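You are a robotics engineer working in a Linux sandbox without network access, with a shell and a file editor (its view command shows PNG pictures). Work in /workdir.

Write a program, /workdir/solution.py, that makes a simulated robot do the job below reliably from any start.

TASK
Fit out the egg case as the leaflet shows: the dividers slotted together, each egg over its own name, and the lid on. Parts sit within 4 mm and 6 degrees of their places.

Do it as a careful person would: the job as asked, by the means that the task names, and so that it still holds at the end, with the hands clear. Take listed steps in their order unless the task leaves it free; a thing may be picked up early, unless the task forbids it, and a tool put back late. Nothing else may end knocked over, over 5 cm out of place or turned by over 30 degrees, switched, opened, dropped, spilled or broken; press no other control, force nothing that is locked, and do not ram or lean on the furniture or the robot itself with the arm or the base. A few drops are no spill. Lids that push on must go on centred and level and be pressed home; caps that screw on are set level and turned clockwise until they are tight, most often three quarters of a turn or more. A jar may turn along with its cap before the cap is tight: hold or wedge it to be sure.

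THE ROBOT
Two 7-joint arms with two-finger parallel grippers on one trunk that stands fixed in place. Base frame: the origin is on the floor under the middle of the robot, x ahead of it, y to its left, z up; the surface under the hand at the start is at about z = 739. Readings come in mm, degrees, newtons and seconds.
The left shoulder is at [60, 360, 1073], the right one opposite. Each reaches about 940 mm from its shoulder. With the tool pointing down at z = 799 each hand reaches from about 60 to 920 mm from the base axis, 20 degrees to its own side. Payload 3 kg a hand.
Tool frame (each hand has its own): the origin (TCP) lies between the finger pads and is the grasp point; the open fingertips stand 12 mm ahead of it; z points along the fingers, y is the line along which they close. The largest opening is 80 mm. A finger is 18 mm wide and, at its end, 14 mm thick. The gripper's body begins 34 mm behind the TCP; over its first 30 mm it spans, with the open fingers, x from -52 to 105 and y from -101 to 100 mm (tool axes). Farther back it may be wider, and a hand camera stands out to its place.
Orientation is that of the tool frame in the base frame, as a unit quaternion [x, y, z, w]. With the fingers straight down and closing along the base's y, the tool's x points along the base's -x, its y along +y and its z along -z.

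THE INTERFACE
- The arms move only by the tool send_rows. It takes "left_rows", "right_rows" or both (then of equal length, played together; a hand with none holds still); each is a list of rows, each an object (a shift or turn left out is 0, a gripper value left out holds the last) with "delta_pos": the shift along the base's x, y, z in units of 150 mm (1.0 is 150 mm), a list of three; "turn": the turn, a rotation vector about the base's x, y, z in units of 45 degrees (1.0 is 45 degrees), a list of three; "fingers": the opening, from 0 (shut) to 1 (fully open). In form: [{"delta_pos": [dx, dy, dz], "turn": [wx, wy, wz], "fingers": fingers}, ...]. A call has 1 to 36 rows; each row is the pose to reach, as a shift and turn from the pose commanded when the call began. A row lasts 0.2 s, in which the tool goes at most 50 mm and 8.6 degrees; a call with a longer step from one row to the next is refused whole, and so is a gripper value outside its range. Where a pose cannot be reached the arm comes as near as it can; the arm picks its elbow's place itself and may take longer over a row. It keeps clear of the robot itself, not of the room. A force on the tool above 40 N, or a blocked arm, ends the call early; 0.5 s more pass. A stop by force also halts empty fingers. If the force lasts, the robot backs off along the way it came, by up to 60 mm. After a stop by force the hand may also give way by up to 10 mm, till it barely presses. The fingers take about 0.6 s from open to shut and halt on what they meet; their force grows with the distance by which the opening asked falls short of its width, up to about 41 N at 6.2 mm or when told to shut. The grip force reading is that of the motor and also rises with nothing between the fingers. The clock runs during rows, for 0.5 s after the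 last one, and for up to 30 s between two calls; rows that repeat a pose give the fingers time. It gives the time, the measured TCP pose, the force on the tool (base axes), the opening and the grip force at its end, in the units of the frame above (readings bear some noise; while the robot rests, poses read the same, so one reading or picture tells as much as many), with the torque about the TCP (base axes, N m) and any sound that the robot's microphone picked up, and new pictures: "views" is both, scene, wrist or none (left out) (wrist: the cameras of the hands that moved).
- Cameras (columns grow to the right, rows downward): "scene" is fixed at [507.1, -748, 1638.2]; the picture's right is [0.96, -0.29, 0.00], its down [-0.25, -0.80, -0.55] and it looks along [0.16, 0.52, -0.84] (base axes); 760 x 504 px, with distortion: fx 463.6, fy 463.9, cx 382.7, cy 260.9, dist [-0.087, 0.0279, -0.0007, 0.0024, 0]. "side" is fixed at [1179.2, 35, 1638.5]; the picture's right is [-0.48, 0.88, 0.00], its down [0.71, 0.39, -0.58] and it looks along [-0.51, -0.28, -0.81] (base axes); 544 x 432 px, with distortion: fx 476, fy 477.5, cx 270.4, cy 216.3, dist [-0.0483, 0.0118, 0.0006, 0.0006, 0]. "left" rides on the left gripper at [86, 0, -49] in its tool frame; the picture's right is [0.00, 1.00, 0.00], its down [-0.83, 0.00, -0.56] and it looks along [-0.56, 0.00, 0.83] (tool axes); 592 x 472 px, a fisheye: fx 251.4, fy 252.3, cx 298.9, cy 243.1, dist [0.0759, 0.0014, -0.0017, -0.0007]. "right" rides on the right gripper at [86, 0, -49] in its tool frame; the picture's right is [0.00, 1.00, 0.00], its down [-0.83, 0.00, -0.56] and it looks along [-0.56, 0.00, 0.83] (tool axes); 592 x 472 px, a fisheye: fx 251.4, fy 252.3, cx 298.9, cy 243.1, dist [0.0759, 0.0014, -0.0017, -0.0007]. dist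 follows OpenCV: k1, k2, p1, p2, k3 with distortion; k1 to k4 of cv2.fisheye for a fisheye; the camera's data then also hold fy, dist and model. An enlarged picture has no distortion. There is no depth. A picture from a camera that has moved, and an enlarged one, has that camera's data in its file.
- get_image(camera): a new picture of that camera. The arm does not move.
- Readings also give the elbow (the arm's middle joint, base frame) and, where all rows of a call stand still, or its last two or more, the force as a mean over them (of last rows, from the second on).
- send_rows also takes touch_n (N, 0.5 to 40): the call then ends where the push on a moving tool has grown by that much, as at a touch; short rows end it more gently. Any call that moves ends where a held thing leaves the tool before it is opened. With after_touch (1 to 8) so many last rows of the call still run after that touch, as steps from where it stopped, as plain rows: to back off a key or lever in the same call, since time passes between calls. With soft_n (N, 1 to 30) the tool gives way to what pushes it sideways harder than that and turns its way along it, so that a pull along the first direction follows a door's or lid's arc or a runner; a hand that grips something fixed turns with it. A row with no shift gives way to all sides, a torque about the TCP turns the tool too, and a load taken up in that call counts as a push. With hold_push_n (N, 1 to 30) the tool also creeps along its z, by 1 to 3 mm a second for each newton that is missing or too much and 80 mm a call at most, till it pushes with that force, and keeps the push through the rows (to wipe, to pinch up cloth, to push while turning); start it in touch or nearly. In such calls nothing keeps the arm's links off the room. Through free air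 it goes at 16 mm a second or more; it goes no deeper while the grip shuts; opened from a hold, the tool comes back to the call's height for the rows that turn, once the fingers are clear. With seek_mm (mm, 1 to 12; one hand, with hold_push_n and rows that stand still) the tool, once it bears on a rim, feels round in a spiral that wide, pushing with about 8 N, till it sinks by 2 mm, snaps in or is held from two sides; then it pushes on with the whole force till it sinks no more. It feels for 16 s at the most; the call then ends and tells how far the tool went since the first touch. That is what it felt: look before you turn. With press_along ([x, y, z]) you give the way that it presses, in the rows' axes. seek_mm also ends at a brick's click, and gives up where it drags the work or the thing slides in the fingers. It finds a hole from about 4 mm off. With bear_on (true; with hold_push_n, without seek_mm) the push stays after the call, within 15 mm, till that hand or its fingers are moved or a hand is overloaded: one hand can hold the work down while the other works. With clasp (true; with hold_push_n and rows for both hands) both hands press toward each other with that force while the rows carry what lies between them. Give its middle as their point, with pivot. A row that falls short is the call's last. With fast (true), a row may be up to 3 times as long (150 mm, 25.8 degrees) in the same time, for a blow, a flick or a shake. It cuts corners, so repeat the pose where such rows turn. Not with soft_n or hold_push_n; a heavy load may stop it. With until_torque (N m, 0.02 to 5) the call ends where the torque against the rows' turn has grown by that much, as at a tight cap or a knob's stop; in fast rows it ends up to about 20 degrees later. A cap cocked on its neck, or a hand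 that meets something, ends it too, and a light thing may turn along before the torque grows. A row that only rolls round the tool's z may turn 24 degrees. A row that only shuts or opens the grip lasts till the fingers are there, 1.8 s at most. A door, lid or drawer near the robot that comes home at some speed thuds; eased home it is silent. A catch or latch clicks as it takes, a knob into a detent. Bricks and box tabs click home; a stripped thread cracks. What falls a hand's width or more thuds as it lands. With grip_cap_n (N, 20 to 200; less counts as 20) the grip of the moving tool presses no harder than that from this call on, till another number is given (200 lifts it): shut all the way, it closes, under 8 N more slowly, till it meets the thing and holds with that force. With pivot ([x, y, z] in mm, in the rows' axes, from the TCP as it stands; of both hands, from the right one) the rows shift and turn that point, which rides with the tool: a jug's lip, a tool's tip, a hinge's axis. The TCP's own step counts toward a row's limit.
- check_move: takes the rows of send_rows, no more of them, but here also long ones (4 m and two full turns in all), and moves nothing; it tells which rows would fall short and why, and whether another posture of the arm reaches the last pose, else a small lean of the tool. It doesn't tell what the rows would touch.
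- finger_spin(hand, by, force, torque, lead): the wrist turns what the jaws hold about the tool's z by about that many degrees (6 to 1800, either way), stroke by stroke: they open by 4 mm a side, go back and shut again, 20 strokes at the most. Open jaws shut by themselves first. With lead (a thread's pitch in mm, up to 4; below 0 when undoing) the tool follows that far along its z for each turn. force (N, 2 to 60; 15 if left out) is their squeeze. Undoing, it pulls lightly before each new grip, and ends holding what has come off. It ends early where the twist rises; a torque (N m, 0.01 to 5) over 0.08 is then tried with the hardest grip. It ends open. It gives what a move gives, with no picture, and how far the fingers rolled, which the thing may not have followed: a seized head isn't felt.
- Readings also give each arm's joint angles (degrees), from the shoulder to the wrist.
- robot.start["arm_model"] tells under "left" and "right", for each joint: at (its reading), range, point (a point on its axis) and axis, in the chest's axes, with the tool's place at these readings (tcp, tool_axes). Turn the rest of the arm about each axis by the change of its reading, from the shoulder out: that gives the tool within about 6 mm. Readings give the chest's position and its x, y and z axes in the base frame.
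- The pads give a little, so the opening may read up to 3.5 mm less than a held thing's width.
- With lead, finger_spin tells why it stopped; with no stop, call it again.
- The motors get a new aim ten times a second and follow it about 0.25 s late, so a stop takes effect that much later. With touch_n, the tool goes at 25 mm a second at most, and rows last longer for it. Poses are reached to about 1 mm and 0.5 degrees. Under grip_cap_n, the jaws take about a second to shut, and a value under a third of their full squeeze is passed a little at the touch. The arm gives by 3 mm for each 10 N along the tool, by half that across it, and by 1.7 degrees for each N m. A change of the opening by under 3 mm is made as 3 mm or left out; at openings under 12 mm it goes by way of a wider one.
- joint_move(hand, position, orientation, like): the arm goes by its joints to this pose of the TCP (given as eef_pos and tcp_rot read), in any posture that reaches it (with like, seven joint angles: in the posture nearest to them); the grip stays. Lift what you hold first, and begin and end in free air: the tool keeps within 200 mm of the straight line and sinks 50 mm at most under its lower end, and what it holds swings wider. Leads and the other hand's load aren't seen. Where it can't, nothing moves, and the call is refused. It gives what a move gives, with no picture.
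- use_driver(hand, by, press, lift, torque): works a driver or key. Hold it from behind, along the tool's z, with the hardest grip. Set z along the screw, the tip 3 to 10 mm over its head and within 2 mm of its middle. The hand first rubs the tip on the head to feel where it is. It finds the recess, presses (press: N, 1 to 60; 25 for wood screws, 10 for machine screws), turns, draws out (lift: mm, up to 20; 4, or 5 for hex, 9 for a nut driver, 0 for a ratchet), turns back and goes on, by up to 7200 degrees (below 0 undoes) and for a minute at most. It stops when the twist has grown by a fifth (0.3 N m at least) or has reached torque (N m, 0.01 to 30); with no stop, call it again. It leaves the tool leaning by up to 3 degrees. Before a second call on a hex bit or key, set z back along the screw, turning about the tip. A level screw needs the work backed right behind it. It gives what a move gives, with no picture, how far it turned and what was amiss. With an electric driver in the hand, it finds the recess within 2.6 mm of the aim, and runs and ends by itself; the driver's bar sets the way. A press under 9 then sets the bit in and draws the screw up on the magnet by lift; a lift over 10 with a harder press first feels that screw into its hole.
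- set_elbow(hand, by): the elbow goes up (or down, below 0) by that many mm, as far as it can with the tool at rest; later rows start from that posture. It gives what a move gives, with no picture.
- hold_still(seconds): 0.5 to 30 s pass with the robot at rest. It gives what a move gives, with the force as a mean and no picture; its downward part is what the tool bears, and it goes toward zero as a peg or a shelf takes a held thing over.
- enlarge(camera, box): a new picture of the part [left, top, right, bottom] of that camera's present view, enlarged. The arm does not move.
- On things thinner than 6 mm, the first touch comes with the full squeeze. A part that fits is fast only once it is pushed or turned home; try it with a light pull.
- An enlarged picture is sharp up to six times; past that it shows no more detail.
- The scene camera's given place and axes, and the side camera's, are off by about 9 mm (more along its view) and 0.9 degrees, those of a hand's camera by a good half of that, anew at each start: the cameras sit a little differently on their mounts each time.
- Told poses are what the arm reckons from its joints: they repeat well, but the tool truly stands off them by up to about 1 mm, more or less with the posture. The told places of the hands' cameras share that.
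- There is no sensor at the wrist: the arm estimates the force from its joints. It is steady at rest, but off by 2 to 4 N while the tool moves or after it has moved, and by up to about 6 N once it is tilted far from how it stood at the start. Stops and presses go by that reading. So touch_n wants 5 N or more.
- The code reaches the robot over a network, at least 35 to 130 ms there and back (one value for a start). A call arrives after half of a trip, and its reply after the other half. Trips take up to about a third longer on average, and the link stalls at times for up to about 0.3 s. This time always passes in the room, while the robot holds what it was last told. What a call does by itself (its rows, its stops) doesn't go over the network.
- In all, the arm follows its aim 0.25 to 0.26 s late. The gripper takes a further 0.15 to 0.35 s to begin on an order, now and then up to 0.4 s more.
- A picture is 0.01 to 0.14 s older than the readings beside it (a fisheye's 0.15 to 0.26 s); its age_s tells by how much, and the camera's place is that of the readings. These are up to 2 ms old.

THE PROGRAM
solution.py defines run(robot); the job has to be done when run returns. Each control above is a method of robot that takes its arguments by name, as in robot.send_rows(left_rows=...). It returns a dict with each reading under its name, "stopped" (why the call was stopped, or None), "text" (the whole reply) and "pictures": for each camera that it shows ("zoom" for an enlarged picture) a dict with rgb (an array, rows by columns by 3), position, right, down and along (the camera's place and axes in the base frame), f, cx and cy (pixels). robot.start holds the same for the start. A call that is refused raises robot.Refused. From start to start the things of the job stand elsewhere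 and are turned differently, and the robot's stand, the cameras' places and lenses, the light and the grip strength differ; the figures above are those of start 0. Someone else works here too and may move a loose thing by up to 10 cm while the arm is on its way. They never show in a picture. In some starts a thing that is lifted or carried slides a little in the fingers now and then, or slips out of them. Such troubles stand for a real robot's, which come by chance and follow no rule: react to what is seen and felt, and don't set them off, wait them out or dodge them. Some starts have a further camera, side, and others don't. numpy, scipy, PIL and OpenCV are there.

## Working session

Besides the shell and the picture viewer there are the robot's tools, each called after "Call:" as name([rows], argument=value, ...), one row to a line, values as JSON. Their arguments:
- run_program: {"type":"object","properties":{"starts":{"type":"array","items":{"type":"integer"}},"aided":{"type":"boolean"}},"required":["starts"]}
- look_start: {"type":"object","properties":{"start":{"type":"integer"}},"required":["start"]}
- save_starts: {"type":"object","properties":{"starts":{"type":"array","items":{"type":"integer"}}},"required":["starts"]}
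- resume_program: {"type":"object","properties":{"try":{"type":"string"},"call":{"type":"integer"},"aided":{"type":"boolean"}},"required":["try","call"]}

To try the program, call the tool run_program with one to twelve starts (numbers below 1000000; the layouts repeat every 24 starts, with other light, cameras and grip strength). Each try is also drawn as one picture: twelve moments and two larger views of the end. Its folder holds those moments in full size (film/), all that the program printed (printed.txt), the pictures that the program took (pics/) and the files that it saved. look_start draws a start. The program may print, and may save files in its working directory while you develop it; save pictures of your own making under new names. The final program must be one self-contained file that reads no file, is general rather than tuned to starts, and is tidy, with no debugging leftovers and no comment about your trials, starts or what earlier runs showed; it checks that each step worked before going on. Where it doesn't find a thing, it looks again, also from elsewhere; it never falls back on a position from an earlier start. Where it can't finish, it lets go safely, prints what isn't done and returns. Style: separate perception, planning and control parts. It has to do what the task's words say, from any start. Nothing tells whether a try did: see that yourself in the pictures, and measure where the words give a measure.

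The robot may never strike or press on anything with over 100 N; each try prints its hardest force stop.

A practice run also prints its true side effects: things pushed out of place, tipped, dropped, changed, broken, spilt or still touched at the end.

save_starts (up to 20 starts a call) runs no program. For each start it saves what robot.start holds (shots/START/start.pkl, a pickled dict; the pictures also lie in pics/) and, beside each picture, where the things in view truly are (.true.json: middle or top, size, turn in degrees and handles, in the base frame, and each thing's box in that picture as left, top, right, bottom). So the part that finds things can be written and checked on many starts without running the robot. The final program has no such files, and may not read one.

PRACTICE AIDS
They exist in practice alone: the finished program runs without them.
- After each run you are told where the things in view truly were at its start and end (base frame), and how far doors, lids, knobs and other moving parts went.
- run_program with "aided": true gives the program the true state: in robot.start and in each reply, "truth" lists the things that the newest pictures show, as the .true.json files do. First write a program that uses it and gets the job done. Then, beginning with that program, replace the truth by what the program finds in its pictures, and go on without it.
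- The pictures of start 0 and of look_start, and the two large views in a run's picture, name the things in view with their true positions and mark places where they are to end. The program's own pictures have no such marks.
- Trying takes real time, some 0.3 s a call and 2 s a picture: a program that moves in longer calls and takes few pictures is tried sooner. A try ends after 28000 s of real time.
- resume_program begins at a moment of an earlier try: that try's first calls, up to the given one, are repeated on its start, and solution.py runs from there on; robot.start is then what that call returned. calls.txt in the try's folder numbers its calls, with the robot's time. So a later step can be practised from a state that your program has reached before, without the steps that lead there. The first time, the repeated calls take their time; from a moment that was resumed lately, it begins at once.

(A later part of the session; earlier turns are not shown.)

```bash
cd /workdir; cat > survey.py <<'E'
import json,pickle,glob,numpy as np
from PIL import Image
for s in range(40):
    T={}
    allt=[]
    for f in glob.glob(f'shots/{s}/pics/*.true.json'):
        for t in json.load(open(f))['things']:
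            T[(t['name'],tuple(t['centre']))]=t
    d=pickle.load(open(f'shots/{s}/start.pkl','rb'))
    print('==',s,list(d['pictures']),d['left_eef_pos'],d['right_eef_pos'],d['pictures']['scene']['position'],d['pictures']['scene']['rgb'].shape,d['pictures']['right']['rgb'].shape,d['pictures']['right']['f'],d['pictures']['right']['model'])
    if s<26:
      for k,t in sorted(T.items()):
        print('   ',t['name'],t['centre'],t['size'],t['yaw'],t['foot_top_z'])
E
python3 survey.py | head -230
```

```text
== 0 ['scene', 'right', 'left', 'side'] [526.2, 179.5, 1077.8] [497.6, -355.6, 1077.2] [ 507.1 -748.  1638.2] (504, 760, 3) (472, 592, 3) 251.4 fisheye
    boxed dove egg [859.0, -45.0, 756.0] [42.0, 42.0, 34.0] -113.0 [739.0, 773.0]
    boxed grebe egg [667.0, -51.0, 758.0] [42.0, 42.0, 38.0] -110.0 [739.0, 777.0]
    boxed kestrel egg [874.0, 54.0, 759.0] [42.0, 42.0, 38.0] -109.0 [739.0, 778.0]
    boxed nightjar egg [811.0, 133.0, 757.0] [42.0, 42.0, 35.0] -84.0 [739.0, 774.0]
    boxed plover egg [691.0, 60.0, 760.0] [42.0, 42.0, 41.0] -90.0 [739.0, 780.0]
    boxed rook egg [795.0, 46.0, 759.0] [42.0, 42.0, 39.0] -97.0 [739.0, 778.0]
    boxed starling egg [693.0, 154.0, 756.0] [42.0, 42.0, 33.0] -116.0 [739.0, 773.0]
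    boxed thrush egg [758.0, -32.0, 755.0] [42.0, 42.0, 31.0] -99.0 [739.0, 770.0]
    divider rack [569.0, -491.0, 748.0] [190.0, 150.0, 17.0] -108.0 [739.0, 756.0]
    egg case [763.0, -199.0, 767.0] [222.0, 118.0, 56.0] -118.0 [739.0, 795.0]
    glazed lid [749.0, -464.0, 756.0] [222.0, 118.0, 34.0] -101.0 [739.0, 773.0]
    long divider [626.0, -509.0, 759.0] [203.0, 4.0, 24.0] -108.0 [747.0, 771.0]
    short divider [512.0, -473.0, 759.0] [98.0, 4.0, 24.0] -108.0 [747.0, 771.0]
    short divider [550.0, -485.0, 759.0] [98.0, 4.0, 24.0] -108.0 [747.0, 771.0]
    short divider [588.0, -497.0, 759.0] [98.0, 4.0, 24.0] -108.0 [747.0, 771.0]
== 1 ['scene', 'right', 'left', 'side'] [440.0, 354.0, 1059.2] [590.6, -131.5, 1035.6] [ 714.8 -604.2 1601.6] (504, 760, 3) (472, 592, 3) 251.4 fisheye
    boxed dove egg [899.0, 257.0, 764.0] [42.0, 42.0, 34.0] -86.0 [747.0, 781.0]
    boxed grebe egg [614.0, 263.0, 765.0] [42.0, 42.0, 38.0] -67.0 [747.0, 784.0]
    boxed kestrel egg [798.0, 336.0, 766.0] [42.0, 42.0, 38.0] -90.0 [747.0, 785.0]
    boxed nightjar egg [726.0, 482.0, 764.0] [42.0, 42.0, 35.0] -70.0 [747.0, 781.0]
    boxed plover egg [576.0, 350.0, 767.0] [42.0, 42.0, 41.0] -77.0 [747.0, 787.0]
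    boxed rook egg [763.0, 237.0, 766.0] [42.0, 42.0, 39.0] -75.0 [747.0, 786.0]
    boxed starling egg [564.0, 424.0, 763.0] [42.0, 42.0, 33.0] -100.0 [747.0, 780.0]
    boxed thrush egg [680.0, 151.0, 762.0] [42.0, 42.0, 31.0] -75.0 [747.0, 778.0]
    divider rack [722.0, -198.0, 755.0] [190.0, 150.0, 17.0] -78.0 [747.0, 764.0]
    egg case [809.0, 87.0, 775.0] [222.0, 118.0, 56.0] -75.0 [747.0, 803.0]
    glazed lid [911.0, -212.0, 764.0] [222.0, 118.0, 34.0] -90.0 [747.0, 781.0]
    long divider [781.0, -186.0, 767.0] [203.0, 4.0, 24.0] -78.0 [755.0, 779.0]
    short divider [663.0, -211.0, 767.0] [98.0, 4.0, 24.0] -78.0 [755.0, 779.0]
    short divider [702.0, -203.0, 767.0] [98.0, 4.0, 24.0] -78.0 [755.0, 779.0]
    short divider [741.0, -194.0, 767.0] [98.0, 4.0, 24.0] -78.0 [755.0, 779.0]
== 2 ['scene', 'right', 'left', 'side'] [548.3, 380.6, 1012.0] [676.4, -170.9, 1077.5] [  433.6 -1020.2  1567.3] (504, 760, 3) (472, 592, 3) 251.4 fisheye
    boxed dove egg [872.0, 307.0, 752.0] [42.0, 42.0, 34.0] -119.0 [735.0, 769.0]
    boxed grebe egg [612.0, 271.0, 754.0] [42.0, 42.0, 38.0] -60.0 [735.0, 773.0]
    boxed kestrel egg [794.0, 323.0, 754.0] [42.0, 42.0, 38.0] -91.0 [735.0, 774.0]
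    boxed nightjar egg [807.0, 479.0, 753.0] [42.0, 42.0, 35.0] -86.0 [735.0, 770.0]
    boxed plover egg [592.0, 340.0, 756.0] [42.0, 42.0, 41.0] -63.0 [735.0, 776.0]
    boxed rook egg [691.0, 355.0, 755.0] [42.0, 42.0, 39.0] -82.0 [735.0, 774.0]
    boxed starling egg [577.0, 412.0, 752.0] [42.0, 42.0, 33.0] -110.0 [735.0, 768.0]
    boxed thrush egg [709.0, 287.0, 751.0] [42.0, 42.0, 31.0] -94.0 [735.0, 766.0]
    divider rack [722.0, -240.0, 744.0] [190.0, 150.0, 17.0] -88.0 [735.0, 752.0]
    egg case [803.0, 117.0, 763.0] [222.0, 118.0, 56.0] -105.0 [735.0, 791.0]
    glazed lid [909.0, -212.0, 752.0] [222.0, 118.0, 34.0] -92.0 [735.0, 769.0]
    long divider [782.0, -238.0, 755.0] [203.0, 4.0, 24.0] -88.0 [743.0, 767.0]
    short divider [662.0, -242.0, 755.0] [98.0, 4.0, 24.0] -88.0 [743.0, 767.0]
    short divider [702.0, -241.0, 755.0] [98.0, 4.0, 24.0] -88.0 [743.0, 767.0]
    short divider [742.0, -240.0, 755.0] [98.0, 4.0, 24.0] -88.0 [743.0, 767.0]
== 3 ['scene', 'right', 'left', 'side'] [504.8, 250.8, 1090.5] [635.6, -220.3, 988.1] [ 715.3  618.8 1538.9] (504, 760, 3) (472, 592, 3) 251.4 fisheye
    boxed dove egg [872.0, 121.0, 751.0] [42.0, 42.0, 34.0] -82.0 [734.0, 768.0]
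    boxed grebe egg [635.0, 39.0, 753.0] [42.0, 42.0, 38.0] -95.0 [734.0, 771.0]
    boxed kestrel egg [850.0, 198.0, 753.0] [42.0, 42.0, 38.0] -68.0 [734.0, 772.0]
    boxed nightjar egg [795.0, 274.0, 751.0] [42.0, 42.0, 35.0] -85.0 [734.0, 769.0]
    boxed plover egg [651.0, 197.0, 754.0] [42.0, 42.0, 41.0] -89.0 [734.0, 774.0]
    boxed rook egg [736.0, 189.0, 753.0] [42.0, 42.0, 39.0] -91.0 [734.0, 773.0]
    boxed starling egg [627.0, 268.0, 750.0] [42.0, 42.0, 33.0] -70.0 [734.0, 767.0]
    boxed thrush egg [736.0, 108.0, 749.0] [42.0, 42.0, 31.0] -73.0 [734.0, 765.0]
    divider rack [658.0, -380.0, 742.0] [190.0, 150.0, 17.0] -102.0 [734.0, 751.0]
    egg case [756.0, -90.0, 762.0] [222.0, 118.0, 56.0] -110.0 [734.0, 790.0]
    glazed lid [857.0, -415.0, 751.0] [222.0, 118.0, 34.0] -94.0 [734.0, 768.0]
    long divider [717.0, -393.0, 754.0] [203.0, 4.0, 24.0] -102.0 [742.0, 766.0]
    short divider [600.0, -367.0, 754.0] [98.0, 4.0, 24.0] -102.0 [742.0, 766.0]
    short divider [639.0, -375.0, 754.0] [98.0, 4.0, 24.0] -102.0 [742.0, 766.0]
    short divider [678.0, -384.0, 754.0] [98.0, 4.0, 24.0] -102.0 [742.0, 766.0]
== 4 ['scene', 'right', 'left', 'side'] [511.2, 241.2, 1038.9] [623.1, -221.6, 1050.7] [ 933.3 -672.3 1577.3] (504, 760, 3) (472, 592, 3) 251.4 fisheye
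    boxed dove egg [873.0, 153.0, 754.0] [42.0, 42.0, 34.0] -98.0 [737.0, 771.0]
    boxed grebe egg [685.0, 139.0, 755.0] [42.0, 42.0, 38.0] -94.0 [737.0, 774.0]
    boxed kestrel egg [835.0, 237.0, 756.0] [42.0, 42.0, 38.0] -63.0 [737.0, 775.0]
    boxed nightjar egg [759.0, 372.0, 754.0] [42.0, 42.0, 35.0] -57.0 [737.0, 771.0]
    boxed plover egg [636.0, 249.0, 757.0] [42.0, 42.0, 41.0] -78.0 [737.0, 777.0]
    boxed rook egg [722.0, 222.0, 756.0] [42.0, 42.0, 39.0] -133.0 [737.0, 776.0]
    boxed starling egg [662.0, 339.0, 753.0] [42.0, 42.0, 33.0] -70.0 [737.0, 770.0]
    boxed thrush egg [610.0, 98.0, 752.0] [42.0, 42.0, 31.0] -98.0 [737.0, 768.0]
    divider rack [679.0, -350.0, 745.0] [190.0, 150.0, 17.0] -69.0 [737.0, 754.0]
    egg case [768.0, -33.0, 765.0] [222.0, 118.0, 56.0] -76.0 [737.0, 793.0]
    glazed lid [862.0, -319.0, 754.0] [222.0, 118.0, 34.0] -89.0 [737.0, 771.0]
    long divider [735.0, -329.0, 757.0] [203.0, 4.0, 24.0] -69.0 [745.0, 769.0]
    short divider [623.0, -371.0, 757.0] [98.0, 4.0, 24.0] -69.0 [745.0, 769.0]
    short divider [661.0, -357.0, 757.0] [98.0, 4.0, 24.0] -69.0 [745.0, 769.0]
    short divider [698.0, -343.0, 757.0] [98.0, 4.0, 24.0] -69.0 [745.0, 769.0]
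== 5 ['scene', 'right', 'left', 'side'] [444.5, 275.9, 1022.5] [491.1, -212.0, 1064.9] [ 460.9  676.  1555.3] (504, 760, 3) (472, 592, 3) 251.4 fisheye
    boxed dove egg [810.0, 136.0, 765.0] [42.0, 42.0, 34.0] -95.0 [748.0, 782.0]
    boxed grebe egg [647.0, 144.0, 767.0] [42.0, 42.0, 38.0] -89.0 [748.0, 786.0]
    boxed kestrel egg [830.0, 261.0, 767.0] [42.0, 42.0, 38.0] -56.0 [748.0, 786.0]
    boxed nightjar egg [824.0, 380.0, 765.0] [42.0, 42.0, 35.0] -97.0 [748.0, 783.0]
    boxed plover egg [620.0, 256.0, 768.0] [42.0, 42.0, 41.0] -91.0 [748.0, 789.0]
    boxed rook egg [719.0, 224.0, 767.0] [42.0, 42.0, 39.0] -110.0 [748.0, 787.0]
    boxed starling egg [647.0, 374.0, 765.0] [42.0, 42.0, 33.0] -69.0 [748.0, 781.0]
    boxed thrush egg [735.0, 142.0, 763.0] [42.0, 42.0, 31.0] -90.0 [748.0, 779.0]
    divider rack [692.0, -356.0, 756.0] [190.0, 150.0, 17.0] -70.0 [748.0, 765.0]
    egg case [782.0, -35.0, 776.0] [222.0, 118.0, 56.0] -66.0 [748.0, 804.0]
    glazed lid [910.0, -340.0, 765.0] [222.0, 118.0, 34.0] -98.0 [748.0, 782.0]
    long divider [748.0, -335.0, 768.0] [203.0, 4.0, 24.0] -70.0 [756.0, 780.0]
    short divider [636.0, -377.0, 768.0] [98.0, 4.0, 24.0] -70.0 [756.0, 780.0]
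    short divider [673.0, -363.0, 768.0] [98.0, 4.0, 24.0] -70.0 [756.0, 780.0]
    short divider [711.0, -349.0, 768.0] [98.0, 4.0, 24.0] -70.0 [756.0, 780.0]
== 6 ['scene', 'right', 'left', 'side'] [454.6, 406.2, 985.8] [406.3, -58.5, 1088.5] [ 355.3 -678.  1374.6] (504, 760, 3) (472, 592, 3) 251.4 fisheye
    boxed dove egg [790.0, 339.0, 749.0] [42.0, 42.0, 34.0] -101.0 [732.0, 766.0]
    boxed grebe egg [586.0, 267.0, 751.0] [42.0, 42.0, 38.0] -55.0 [732.0, 769.0]
    boxed kestrel egg [787.0, 423.0, 751.0] [42.0, 42.0, 38.0] -37.0 [732.0, 770.0]
    boxed nightjar egg [647.0, 464.0, 749.0] [42.0, 42.0, 35.0] -30.0 [732.0, 767.0]
    boxed plover egg [599.0, 351.0, 752.0] [42.0, 42.0, 41.0] -76.0 [732.0, 772.0]
    boxed rook egg [663.0, 380.0, 751.0] [42.0, 42.0, 39.0] -77.0 [732.0, 771.0]
    boxed starling egg [520.0, 464.0, 748.0] [42.0, 42.0, 33.0] -72.0 [732.0, 765.0]
    boxed thrush egg [702.0, 313.0, 747.0] [42.0, 42.0, 31.0] -73.0 [732.0, 763.0]
    egg case [726.0, 124.0, 760.0] [222.0, 118.0, 56.0] -94.0 [732.0, 788.0]
    glazed lid [927.0, -173.0, 749.0] [222.0, 118.0, 34.0] -77.0 [732.0, 766.0]
    long divider [779.0, -125.0, 752.0] [203.0, 4.0, 24.0] -66.0 [740.0, 764.0]
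    short divider [669.0, -173.0, 752.0] [98.0, 4.0, 24.0] -66.0 [740.0, 764.0]
    short divider [705.0, -157.0, 752.0] [98.0, 4.0, 24.0] -66.0 [740.0, 764.0]
    short divider [742.0, -141.0, 752.0] [98.0, 4.0, 24.0] -66.0 [740.0, 764.0]
== 7 ['scene', 'right', 'left', 'side'] [478.4, 249.5, 1036.3] [628.4, -164.4, 1039.3] [ 556.4  700.4 1551.2] (504, 760, 3) (472, 592, 3) 251.4 fisheye
    boxed dove egg [817.0, 196.0, 750.0] [42.0, 42.0, 34.0] -69.0 [733.0, 767.0]
    boxed grebe egg [621.0, 197.0, 752.0] [42.0, 42.0, 38.0] -93.0 [733.0, 770.0]
    boxed kestrel egg [811.0, 310.0, 752.0] [42.0, 42.0, 38.0] -79.0 [733.0, 771.0]
    boxed nightjar egg [764.0, 448.0, 750.0] [42.0, 42.0, 35.0] -61.0 [733.0, 768.0]
    boxed plover egg [644.0, 316.0, 753.0] [42.0, 42.0, 41.0] -53.0 [733.0, 773.0]
    boxed rook egg [728.0, 223.0, 752.0] [42.0, 42.0, 39.0] -64.0 [733.0, 772.0]
    boxed starling egg [637.0, 388.0, 749.0] [42.0, 42.0, 33.0] -108.0 [733.0, 766.0]
    boxed thrush egg [641.0, 112.0, 748.0] [42.0, 42.0, 31.0] -111.0 [733.0, 764.0]
    divider rack [719.0, -223.0, 741.0] [190.0, 150.0, 17.0] -96.0 [733.0, 750.0]
    egg case [770.0, 35.0, 761.0] [222.0, 118.0, 56.0] -81.0 [733.0, 789.0]
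    glazed lid [898.0, -213.0, 750.0] [222.0, 118.0, 34.0] -80.0 [733.0, 767.0]
    long divider [779.0, -229.0, 753.0] [203.0, 4.0, 24.0] -96.0 [741.0, 765.0]
    short divider [659.0, -217.0, 753.0] [98.0, 4.0, 24.0] -96.0 [741.0, 765.0]
    short divider [699.0, -221.0, 753.0] [98.0, 4.0, 24.0] -96.0 [741.0, 765.0]
    short divider [739.0, -225.0, 753.0] [98.0, 4.0, 24.0] -96.0 [741.0, 765.0]
== 8 ['scene', 'right', 'left', 'side'] [393.5, 359.1, 1032.0] [642.6, 2.6, 1080.0] [ 295.1  550.  1692.5] (504, 760, 3) (472, 592, 3) 251.4 fisheye
    boxed dove egg [853.0, 271.0, 767.0] [42.0, 42.0, 34.0] -86.0 [750.0, 784.0]
    boxed grebe egg [541.0, 279.0, 769.0] [42.0, 42.0, 38.0] -49.0 [750.0, 787.0]
    boxed kestrel egg [739.0, 379.0, 769.0] [42.0, 42.0, 38.0] -30.0 [750.0, 788.0]
    boxed nightjar egg [754.0, 552.0, 767.0] [42.0, 42.0, 35.0] -86.0 [750.0, 785.0]
    boxed plover egg [551.0, 405.0, 770.0] [42.0, 42.0, 41.0] -32.0 [750.0, 790.0]
    boxed rook egg [656.0, 336.0, 769.0] [42.0, 42.0, 39.0] -90.0 [750.0, 789.0]
    boxed starling egg [495.0, 499.0, 766.0] [42.0, 42.0, 33.0] -86.0 [750.0, 783.0]
    boxed thrush egg [592.0, 209.0, 765.0] [42.0, 42.0, 31.0] -61.0 [750.0, 781.0]
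    divider rack [684.0, -117.0, 758.0] [190.0, 150.0, 17.0] -78.0 [750.0, 767.0]
    egg case [733.0, 149.0, 778.0] [222.0, 118.0, 56.0] -81.0 [750.0, 806.0]
    glazed lid [866.0, -80.0, 767.0] [222.0, 118.0, 34.0] -74.0 [750.0, 784.0]
    long divider [743.0, -105.0, 770.0] [203.0, 4.0, 24.0] -78.0 [758.0, 782.0]
    short divider [625.0, -129.0, 770.0] [98.0, 4.0, 24.0] -78.0 [758.0, 782.0]
    short divider [664.0, -121.0, 770.0] [98.0, 4.0, 24.0] -78.0 [758.0, 782.0]
    short divider [704.0, -113.0, 770.0] [98.0, 4.0, 24.0] -78.0 [758.0, 782.0]
== 9 ['scene', 'right', 'left', 'side'] [567.4, 392.3, 1061.5] [482.1, -53.9, 997.8] [ 122.9 1359.5 1942.9] (504, 760, 3) (472, 592, 3) 251.4 fisheye
    boxed dove egg [761.0, 311.0, 752.0] [42.0, 42.0, 34.0] -69.0 [735.0, 769.0]
    boxed grebe egg [606.0, 223.0, 753.0] [42.0, 42.0, 38.0] -53.0 [735.0, 772.0]
    boxed kestrel egg [767.0, 381.0, 754.0] [42.0, 42.0, 38.0] -58.0 [735.0, 773.0]
    boxed nightjar egg [729.0, 541.0, 752.0] [42.0, 42.0, 35.0] -36.0 [735.0, 769.0]
    boxed plover egg [535.0, 399.0, 755.0] [42.0, 42.0, 41.0] -55.0 [735.0, 775.0]
    boxed rook egg [717.0, 464.0, 754.0] [42.0, 42.0, 39.0] -57.0 [735.0, 774.0]
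    boxed starling egg [507.0, 463.0, 751.0] [42.0, 42.0, 33.0] -67.0 [735.0, 768.0]
    boxed thrush egg [683.0, 333.0, 750.0] [42.0, 42.0, 31.0] -44.0 [735.0, 766.0]
    divider rack [705.0, -133.0, 743.0] [190.0, 150.0, 17.0] -86.0 [735.0, 752.0]
    egg case [782.0, 139.0, 763.0] [222.0, 118.0, 56.0] -66.0 [735.0, 791.0]
    glazed lid [913.0, -109.0, 752.0] [222.0, 118.0, 34.0] -62.0 [735.0, 769.0]
    long divider [765.0, -129.0, 755.0] [203.0, 4.0, 24.0] -86.0 [743.0, 767.0]
    short divider [645.0, -137.0, 755.0] [98.0, 4.0, 24.0] -86.0 [743.0, 767.0]
    short divider [685.0, -134.0, 755.0] [98.0, 4.0, 24.0] -86.0 [743.0, 767.0]
    short divider [725.0, -132.0, 755.0] [98.0, 4.0, 24.0] -86.0 [743.0, 767.0]
== 10 ['scene', 'right', 'left', 'side'] [437.4, 310.9, 1045.1] [600.7, -180.5, 1070.0] [ 401.   775.2 1483.4] (504, 760, 3) (472, 592, 3) 251.4 fisheye
    boxed dove egg [876.0, 202.0, 766.0] [42.0, 42.0, 34.0] -77.0 [749.0, 783.0]
    boxed grebe egg [588.0, 156.0, 768.0] [42.0, 42.0, 38.0] -81.0 [749.0, 787.0]
    boxed kestrel egg [807.0, 362.0, 769.0] [42.0, 42.0, 38.0] -97.0 [749.0, 788.0]
    boxed nightjar egg [724.0, 441.0, 767.0] [42.0, 42.0, 35.0] -90.0 [749.0, 784.0]
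    boxed plover egg [606.0, 338.0, 770.0] [42.0, 42.0, 41.0] -66.0 [749.0, 790.0]
    boxed rook egg [728.0, 342.0, 769.0] [42.0, 42.0, 39.0] -93.0 [749.0, 789.0]
    boxed starling egg [601.0, 427.0, 766.0] [42.0, 42.0, 33.0] -70.0 [749.0, 783.0]
    boxed thrush egg [726.0, 240.0, 765.0] [42.0, 42.0, 31.0] -91.0 [749.0, 781.0]
    divider rack [688.0, -193.0, 758.0] [190.0, 150.0, 17.0] -85.0 [749.0, 766.0]
    egg case [779.0, 54.0, 777.0] [222.0, 118.0, 56.0] -79.0 [749.0, 805.0]
    glazed lid [884.0, -227.0, 767.0] [222.0, 118.0, 34.0] -73.0 [750.0, 784.0]
    long divider [747.0, -188.0, 769.0] [203.0, 4.0, 24.0] -85.0 [757.0, 781.0]
    short divider [628.0, -199.0, 769.0] [98.0, 4.0, 24.0] -85.0 [757.0, 781.0]
    short divider [668.0, -195.0, 769.0] [98.0, 4.0, 24.0] -85.0 [757.0, 781.0]
    short divider [708.0, -192.0, 769.0] [98.0, 4.0, 24.0] -85.0 [757.0, 781.0]
== 11 ['scene', 'right', 'left', 'side'] [402.9, 379.1, 1023.8] [529.3, -22.8, 999.4] [ 554.9  918.1 1404.4] (504, 760, 3) (472, 592, 3) 251.4 fisheye
    boxed dove egg [791.0, 323.0, 759.0] [42.0, 42.0, 34.0] -67.0 [742.0, 776.0]
    boxed grebe egg [593.0, 200.0, 761.0] [42.0, 42.0, 38.0] -89.0 [742.0, 779.0]
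    boxed kestrel egg [836.0, 453.0, 761.0] [42.0, 42.0, 38.0] -39.0 [742.0, 780.0]
    boxed nightjar egg [570.0, 374.0, 759.0] [42.0, 42.0, 35.0] -79.0 [742.0, 776.0]
    boxed plover egg [635.0, 389.0, 762.0] [42.0, 42.0, 41.0] -68.0 [742.0, 782.0]
    boxed rook egg [778.0, 403.0, 761.0] [42.0, 42.0, 39.0] -82.0 [742.0, 781.0]
    boxed starling egg [591.0, 515.0, 758.0] [42.0, 42.0, 33.0] -99.0 [742.0, 775.0]
    boxed thrush egg [717.0, 342.0, 757.0] [42.0, 42.0, 31.0] -59.0 [742.0, 773.0]
    divider rack [735.0, -182.0, 750.0] [190.0, 150.0, 17.0] -69.0 [742.0, 759.0]
    egg case [756.0, 132.0, 770.0] [222.0, 118.0, 56.0] -70.0 [742.0, 798.0]
    glazed lid [898.0, -125.0, 759.0] [222.0, 118.0, 34.0] -81.0 [742.0, 776.0]
    long divider [791.0, -160.0, 762.0] [203.0, 4.0, 24.0] -69.0 [750.0, 774.0]
    short divider [679.0, -204.0, 762.0] [98.0, 4.0, 24.0] -69.0 [750.0, 774.0]
    short divider [716.0, -189.0, 762.0] [98.0, 4.0, 24.0] -69.0 [750.0, 774.0]
    short divider [754.0, -175.0, 762.0] [98.0, 4.0, 24.0] -69.0 [750.0, 774.0]
== 12 ['scene', 'right', 'left', 'side'] [420.6, 393.4, 1059.3] [407.0, -55.1, 1102.8] [ 711.9 -714.8 1411.1] (504, 760, 3) (472, 592, 3) 251.4 fisheye
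    boxed dove egg [809.0, 323.0, 762.0] [42.0, 42.0, 34.0] -68.0 [745.0, 779.0]
    boxed grebe egg [594.0, 312.0, 764.0] [42.0, 42.0, 38.0] -52.0 [745.0, 782.0]
    boxed kestrel egg [740.0, 399.0, 764.0] [42.0, 42.0, 38.0] -91.0 [745.0, 783.0]
    boxed nightjar egg [667.0, 492.0, 762.0] [42.0, 42.0, 35.0] -57.0 [745.0, 780.0]
    boxed plover egg [580.0, 381.0, 765.0] [42.0, 42.0, 41.0] -91.0 [745.0, 785.0]
    boxed rook egg [655.0, 380.0, 764.0] [42.0, 42.0, 39.0] -98.0 [745.0, 784.0]
    boxed starling egg [510.0, 473.0, 761.0] [42.0, 42.0, 33.0] -65.0 [745.0, 778.0]
    boxed thrush egg [706.0, 307.0, 760.0] [42.0, 42.0, 31.0] -63.0 [745.0, 776.0]
    egg case [786.0, 136.0, 773.0] [222.0, 118.0, 56.0] -112.0 [745.0, 801.0]
    glazed lid [917.0, -133.0, 762.0] [222.0, 118.0, 34.0] -91.0 [745.0, 779.0]
    long divider [794.0, -143.0, 765.0] [203.0, 4.0, 24.0] -77.0 [753.0, 777.0]
    short divider [677.0, -170.0, 765.0] [98.0, 4.0, 24.0] -77.0 [753.0, 777.0]
    short divider [716.0, -161.0, 765.0] [98.0, 4.0, 24.0] -77.0 [753.0, 777.0]
    short divider [755.0, -152.0, 765.0] [98.0, 4.0, 24.0] -77.0 [753.0, 777.0]
== 13 ['scene', 'right', 'left', 'side'] [580.3, 349.5, 995.7] [668.0, -173.8, 1080.0] [1054.1  577.4 1523.1] (504, 760, 3) (472, 592, 3) 251.4 fisheye
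    boxed dove egg [800.0, 219.0, 754.0] [42.0, 42.0, 34.0] -75.0 [737.0, 771.0]
    boxed grebe egg [601.0, 205.0, 756.0] [42.0, 42.0, 38.0] -110.0 [737.0, 775.0]
    boxed kestrel egg [779.0, 316.0, 756.0] [42.0, 42.0, 38.0] -82.0 [737.0, 776.0]
    boxed nightjar egg [721.0, 373.0, 754.0] [42.0, 42.0, 35.0] -79.0 [737.0, 772.0]
    boxed plover egg [660.0, 282.0, 757.0] [42.0, 42.0, 41.0] -83.0 [737.0, 778.0]
    boxed rook egg [720.0, 300.0, 757.0] [42.0, 42.0, 39.0] -89.0 [737.0, 776.0]
    boxed starling egg [582.0, 343.0, 754.0] [42.0, 42.0, 33.0] -122.0 [737.0, 770.0]
    boxed thrush egg [728.0, 205.0, 753.0] [42.0, 42.0, 31.0] -80.0 [737.0, 768.0]
    divider rack [718.0, -313.0, 746.0] [190.0, 150.0, 17.0] -93.0 [737.0, 754.0]
    egg case [729.0, 8.0, 765.0] [222.0, 118.0, 56.0] -50.0 [737.0, 793.0]
    glazed lid [894.0, -262.0, 754.0] [222.0, 118.0, 34.0] -82.0 [737.0, 771.0]
    long divider [778.0, -317.0, 757.0] [203.0, 4.0, 24.0] -93.0 [745.0, 769.0]
    short divider [658.0, -310.0, 757.0] [98.0, 4.0, 24.0] -93.0 [745.0, 769.0]
    short divider [698.0, -312.0, 757.0] [98.0, 4.0, 24.0] -93.0 [745.0, 769.0]
    short divider [738.0, -315.0, 757.0] [98.0, 4.0, 24.0] -93.0 [745.0, 769.0]
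== 14 ['scene', 'right', 'left', 'side'] [438.9, 373.9, 1000.1] [408.9, -33.3, 1053.0] [ 485.1  749.9 1537.6] (504, 760, 3) (472, 592, 3) 251.4 fisheye
    boxed dove egg [849.0, 296.0, 756.0] [42.0, 42.0, 34.0] -75.0 [739.0, 773.0]
    boxed grebe egg [651.0, 365.0, 758.0] [42.0, 42.0, 38.0] -43.0 [739.0, 777.0]
    boxed kestrel egg [757.0, 357.0, 758.0] [42.0, 42.0, 38.0] -70.0 [739.0, 778.0]
    boxed nightjar egg [734.0, 477.0, 756.0] [42.0, 42.0, 35.0] -37.0 [739.0, 774.0]
    boxed plover egg [557.0, 352.0, 759.0] [42.0, 42.0, 41.0] -47.0 [739.0, 780.0]
    boxed rook egg [779.0, 298.0, 759.0] [42.0, 42.0, 39.0] -75.0 [739.0, 778.0]
    boxed starling egg [591.0, 468.0, 756.0] [42.0, 42.0, 33.0] -96.0 [739.0, 772.0]Traceback (most recent call last):
  File "/workdir/survey.py", line 13, in <module>
    print('   ',t['name'],t['centre'],t['size'],t['yaw'],t['foot_top_z'])
    ~~~~~^^^^^^^^^^^^^^^^^^^^^^^^^^^^^^^^^^^^^^^^^^^^^^^^^^^^^^^^^^^^^^^^
BrokenPipeError: [Errno 32] Broken pipe
```

```bash
cd /workdir; python3 survey.py | grep ==; python3 -c "
import pickle
from PIL import Image
for b in range(2):
    W=Image.new('RGB',(4*570,3*378))
    for i in range(12):
        d=pickle.load(open(f'shots/{b*12+i}/start.pkl','rb'))
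        W.paste(Image.fromarray(d['pictures']['scene']['rgb']).resize((570,378)),((i%4)*570,(i//4)*378))
    W.save(f'pics/scenes{b}.png')
"
```

```text
== 0 ['scene', 'right', 'left', 'side'] [526.2, 179.5, 1077.8] [497.6, -355.6, 1077.2] [ 507.1 -748.  1638.2] (504, 760, 3) (472, 592, 3) 251.4 fisheye
== 1 ['scene', 'right', 'left', 'side'] [440.0, 354.0, 1059.2] [590.6, -131.5, 1035.6] [ 714.8 -604.2 1601.6] (504, 760, 3) (472, 592, 3) 251.4 fisheye
== 2 ['scene', 'right', 'left', 'side'] [548.3, 380.6, 1012.0] [676.4, -170.9, 1077.5] [  433.6 -1020.2  1567.3] (504, 760, 3) (472, 592, 3) 251.4 fisheye
== 3 ['scene', 'right', 'left', 'side'] [504.8, 250.8, 1090.5] [635.6, -220.3, 988.1] [ 715.3  618.8 1538.9] (504, 760, 3) (472, 592, 3) 251.4 fisheye
== 4 ['scene', 'right', 'left', 'side'] [511.2, 241.2, 1038.9] [623.1, -221.6, 1050.7] [ 933.3 -672.3 1577.3] (504, 760, 3) (472, 592, 3) 251.4 fisheye
== 5 ['scene', 'right', 'left', 'side'] [444.5, 275.9, 1022.5] [491.1, -212.0, 1064.9] [ 460.9  676.  1555.3] (504, 760, 3) (472, 592, 3) 251.4 fisheye
== 6 ['scene', 'right', 'left', 'side'] [454.6, 406.2, 985.8] [406.3, -58.5, 1088.5] [ 355.3 -678.  1374.6] (504, 760, 3) (472, 592, 3) 251.4 fisheye
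== 7 ['scene', 'right', 'left', 'side'] [478.4, 249.5, 1036.3] [628.4, -164.4, 1039.3] [ 556.4  700.4 1551.2] (504, 760, 3) (472, 592, 3) 251.4 fisheye
== 8 ['scene', 'right', 'left', 'side'] [393.5, 359.1, 1032.0] [642.6, 2.6, 1080.0] [ 295.1  550.  1692.5] (504, 760, 3) (472, 592, 3) 251.4 fisheye
== 9 ['scene', 'right', 'left', 'side'] [567.4, 392.3, 1061.5] [482.1, -53.9, 997.8] [ 122.9 1359.5 1942.9] (504, 760, 3) (472, 592, 3) 251.4 fisheye
== 10 ['scene', 'right', 'left', 'side'] [437.4, 310.9, 1045.1] [600.7, -180.5, 1070.0] [ 401.   775.2 1483.4] (504, 760, 3) (472, 592, 3) 251.4 fisheye
== 11 ['scene', 'right', 'left', 'side'] [402.9, 379.1, 1023.8] [529.3, -22.8, 999.4] [ 554.9  918.1 1404.4] (504, 760, 3) (472, 592, 3) 251.4 fisheye
== 12 ['scene', 'right', 'left', 'side'] [420.6, 393.4, 1059.3] [407.0, -55.1, 1102.8] [ 711.9 -714.8 1411.1] (504, 760, 3) (472, 592, 3) 251.4 fisheye
== 13 ['scene', 'right', 'left', 'side'] [580.3, 349.5, 995.7] [668.0, -173.8, 1080.0] [1054.1  577.4 1523.1] (504, 760, 3) (472, 592, 3) 251.4 fisheye
== 14 ['scene', 'right', 'left', 'side'] [438.9, 373.9, 1000.1] [408.9, -33.3, 1053.0] [ 485.1  749.9 1537.6] (504, 760, 3) (472, 592, 3) 251.4 fisheye
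== 15 ['scene', 'right', 'left', 'side'] [578.6, 290.6, 1007.0] [618.4, -228.7, 1073.6] [   -2.3 -1298.2  1922.1] (504, 760, 3) (472, 592, 3) 251.4 fisheye
== 16 ['scene', 'right', 'left', 'side'] [552.7, 227.6, 999.2] [456.9, -238.8, 1054.5] [ 394.3 -824.4 1557.8] (504, 760, 3) (472, 592, 3) 251.4 fisheye
== 17 ['scene', 'right', 'left', 'side'] [412.2, 353.5, 996.1] [587.1, -130.1, 1024.3] [ 538.9  846.1 1422.5] (504, 760, 3) (472, 592, 3) 251.4 fisheye
== 18 ['scene', 'right', 'left', 'side'] [584.4, 337.3, 1042.0] [640.2, -232.9, 1004.3] [ 216.9  976.4 2250. ] (504, 760, 3) (472, 592, 3) 251.4 fisheye
== 19 ['scene', 'right', 'left', 'side'] [504.5, 378.6, 1084.1] [436.6, -545.7, 1010.2] [  238.3 -1135.8  2238.8] (504, 760, 3) (472, 592, 3) 251.4 fisheye
== 20 ['scene', 'right', 'left', 'side'] [581.3, 259.7, 1050.4] [520.4, -100.5, 1038.2] [ 916.4 -559.  1617.3] (504, 760, 3) (472, 592, 3) 251.4 fisheye
== 21 ['scene', 'right', 'left', 'side'] [563.1, 261.7, 1085.5] [663.4, -175.8, 1024.1] [ 655.9  526.9 1666.1] (504, 760, 3) (472, 592, 3) 251.4 fisheye
== 22 ['scene', 'right', 'left', 'side'] [593.8, 252.2, 1077.5] [597.3, -269.5, 1050.8] [ 693.  -810.4 1511.3] (504, 760, 3) (472, 592, 3) 251.4 fisheye
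== 23 ['scene', 'right', 'left', 'side'] [612.6, 319.0, 1012.1] [567.0, -208.5, 1075.7] [ 444.9 -711.8 1497.9] (504, 760, 3) (472, 592, 3) 251.4 fisheye
== 24 ['scene', 'right', 'left', 'side'] [637.3, 110.6, 1091.0] [441.4, -287.2, 1072.2] [ 360.4 -879.4 1443.6] (504, 760, 3) (472, 592, 3) 251.4 fisheye
== 25 ['scene', 'right', 'left', 'side'] [547.0, 345.5, 995.5] [641.1, -124.1, 1078.3] [ 774.3 -496.5 1686.7] (504, 760, 3) (472, 592, 3) 251.4 fisheye
== 26 ['scene', 'right', 'left', 'side'] [523.8, 453.5, 1060.9] [644.1, -124.8, 1000.1] [ 451.4 -879.3 2316.2] (504, 760, 3) (472, 592, 3) 251.4 fisheye
== 27 ['scene', 'right', 'left', 'side'] [552.4, 287.7, 1055.9] [622.3, -296.5, 1042.9] [ 601.5  704.2 1416.9] (504, 760, 3) (472, 592, 3) 251.4 fisheye
== 28 ['scene', 'right', 'left', 'side'] [627.4, 304.5, 1000.5] [541.1, -244.2, 1007.2] [ 535.3 -601.2 1659.8] (504, 760, 3) (472, 592, 3) 251.4 fisheye
== 29 ['scene', 'right', 'left', 'side'] [491.5, 314.2, 1000.5] [641.9, -221.1, 1074.4] [ 472.4  580.3 1662. ] (504, 760, 3) (472, 592, 3) 251.4 fisheye
== 30 ['scene', 'right', 'left', 'side'] [410.0, 418.8, 1093.2] [635.5, -106.3, 1023.4] [ 941.8  843.  1441.9] (504, 760, 3) (472, 592, 3) 251.4 fisheye
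== 31 ['scene', 'right', 'left', 'side'] [560.9, 303.8, 1035.0] [591.1, -161.2, 987.6] [ 560.   780.9 1457. ] (504, 760, 3) (472, 592, 3) 251.4 fisheye
== 32 ['scene', 'right', 'left', 'side'] [380.0, 377.1, 1069.9] [485.2, -2.0, 1064.0] [ 352.7  638.9 1664.4] (504, 760, 3) (472, 592, 3) 251.4 fisheye
== 33 ['scene', 'right', 'left', 'side'] [419.9, 343.1, 1012.0] [482.1, -59.5, 1024.5] [ 518.2  897.9 1459.6] (504, 760, 3) (472, 592, 3) 251.4 fisheye
== 34 ['scene', 'right', 'left', 'side'] [554.7, 368.3, 1070.8] [482.0, -59.1, 1023.8] [ 522.2 -720.9 1492.2] (504, 760, 3) (472, 592, 3) 251.4 fisheye
== 35 ['scene', 'right', 'left', 'side'] [379.3, 357.2, 1073.7] [645.0, -4.5, 1070.8] [ 312.9  570.7 1644.7] (504, 760, 3) (472, 592, 3) 251.4 fisheye
== 36 ['scene', 'right', 'left', 'side'] [485.6, 450.8, 1053.1] [479.0, -77.1, 1017.8] [ 582.2 -561.6 1595.1] (504, 760, 3) (472, 592, 3) 251.4 fisheye
== 37 ['scene', 'right', 'left', 'side'] [590.7, 364.2, 1048.8] [602.9, -107.7, 1018.9] [ 872.6 -546.2 1652.6] (504, 760, 3) (472, 592, 3) 251.4 fisheye
== 38 ['scene', 'right', 'left', 'side'] [528.5, 381.7, 1065.4] [480.2, -69.6, 1031.1] [ 576.9  618.3 1675.8] (504, 760, 3) (472, 592, 3) 251.4 fisheye
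== 39 ['scene', 'right', 'left', 'side'] [605.2, 306.7, 1050.6] [532.9, -201.4, 1068.5] [ 810.  -712.9 1650.9] (504, 760, 3) (472, 592, 3) 251.4 fisheye
```

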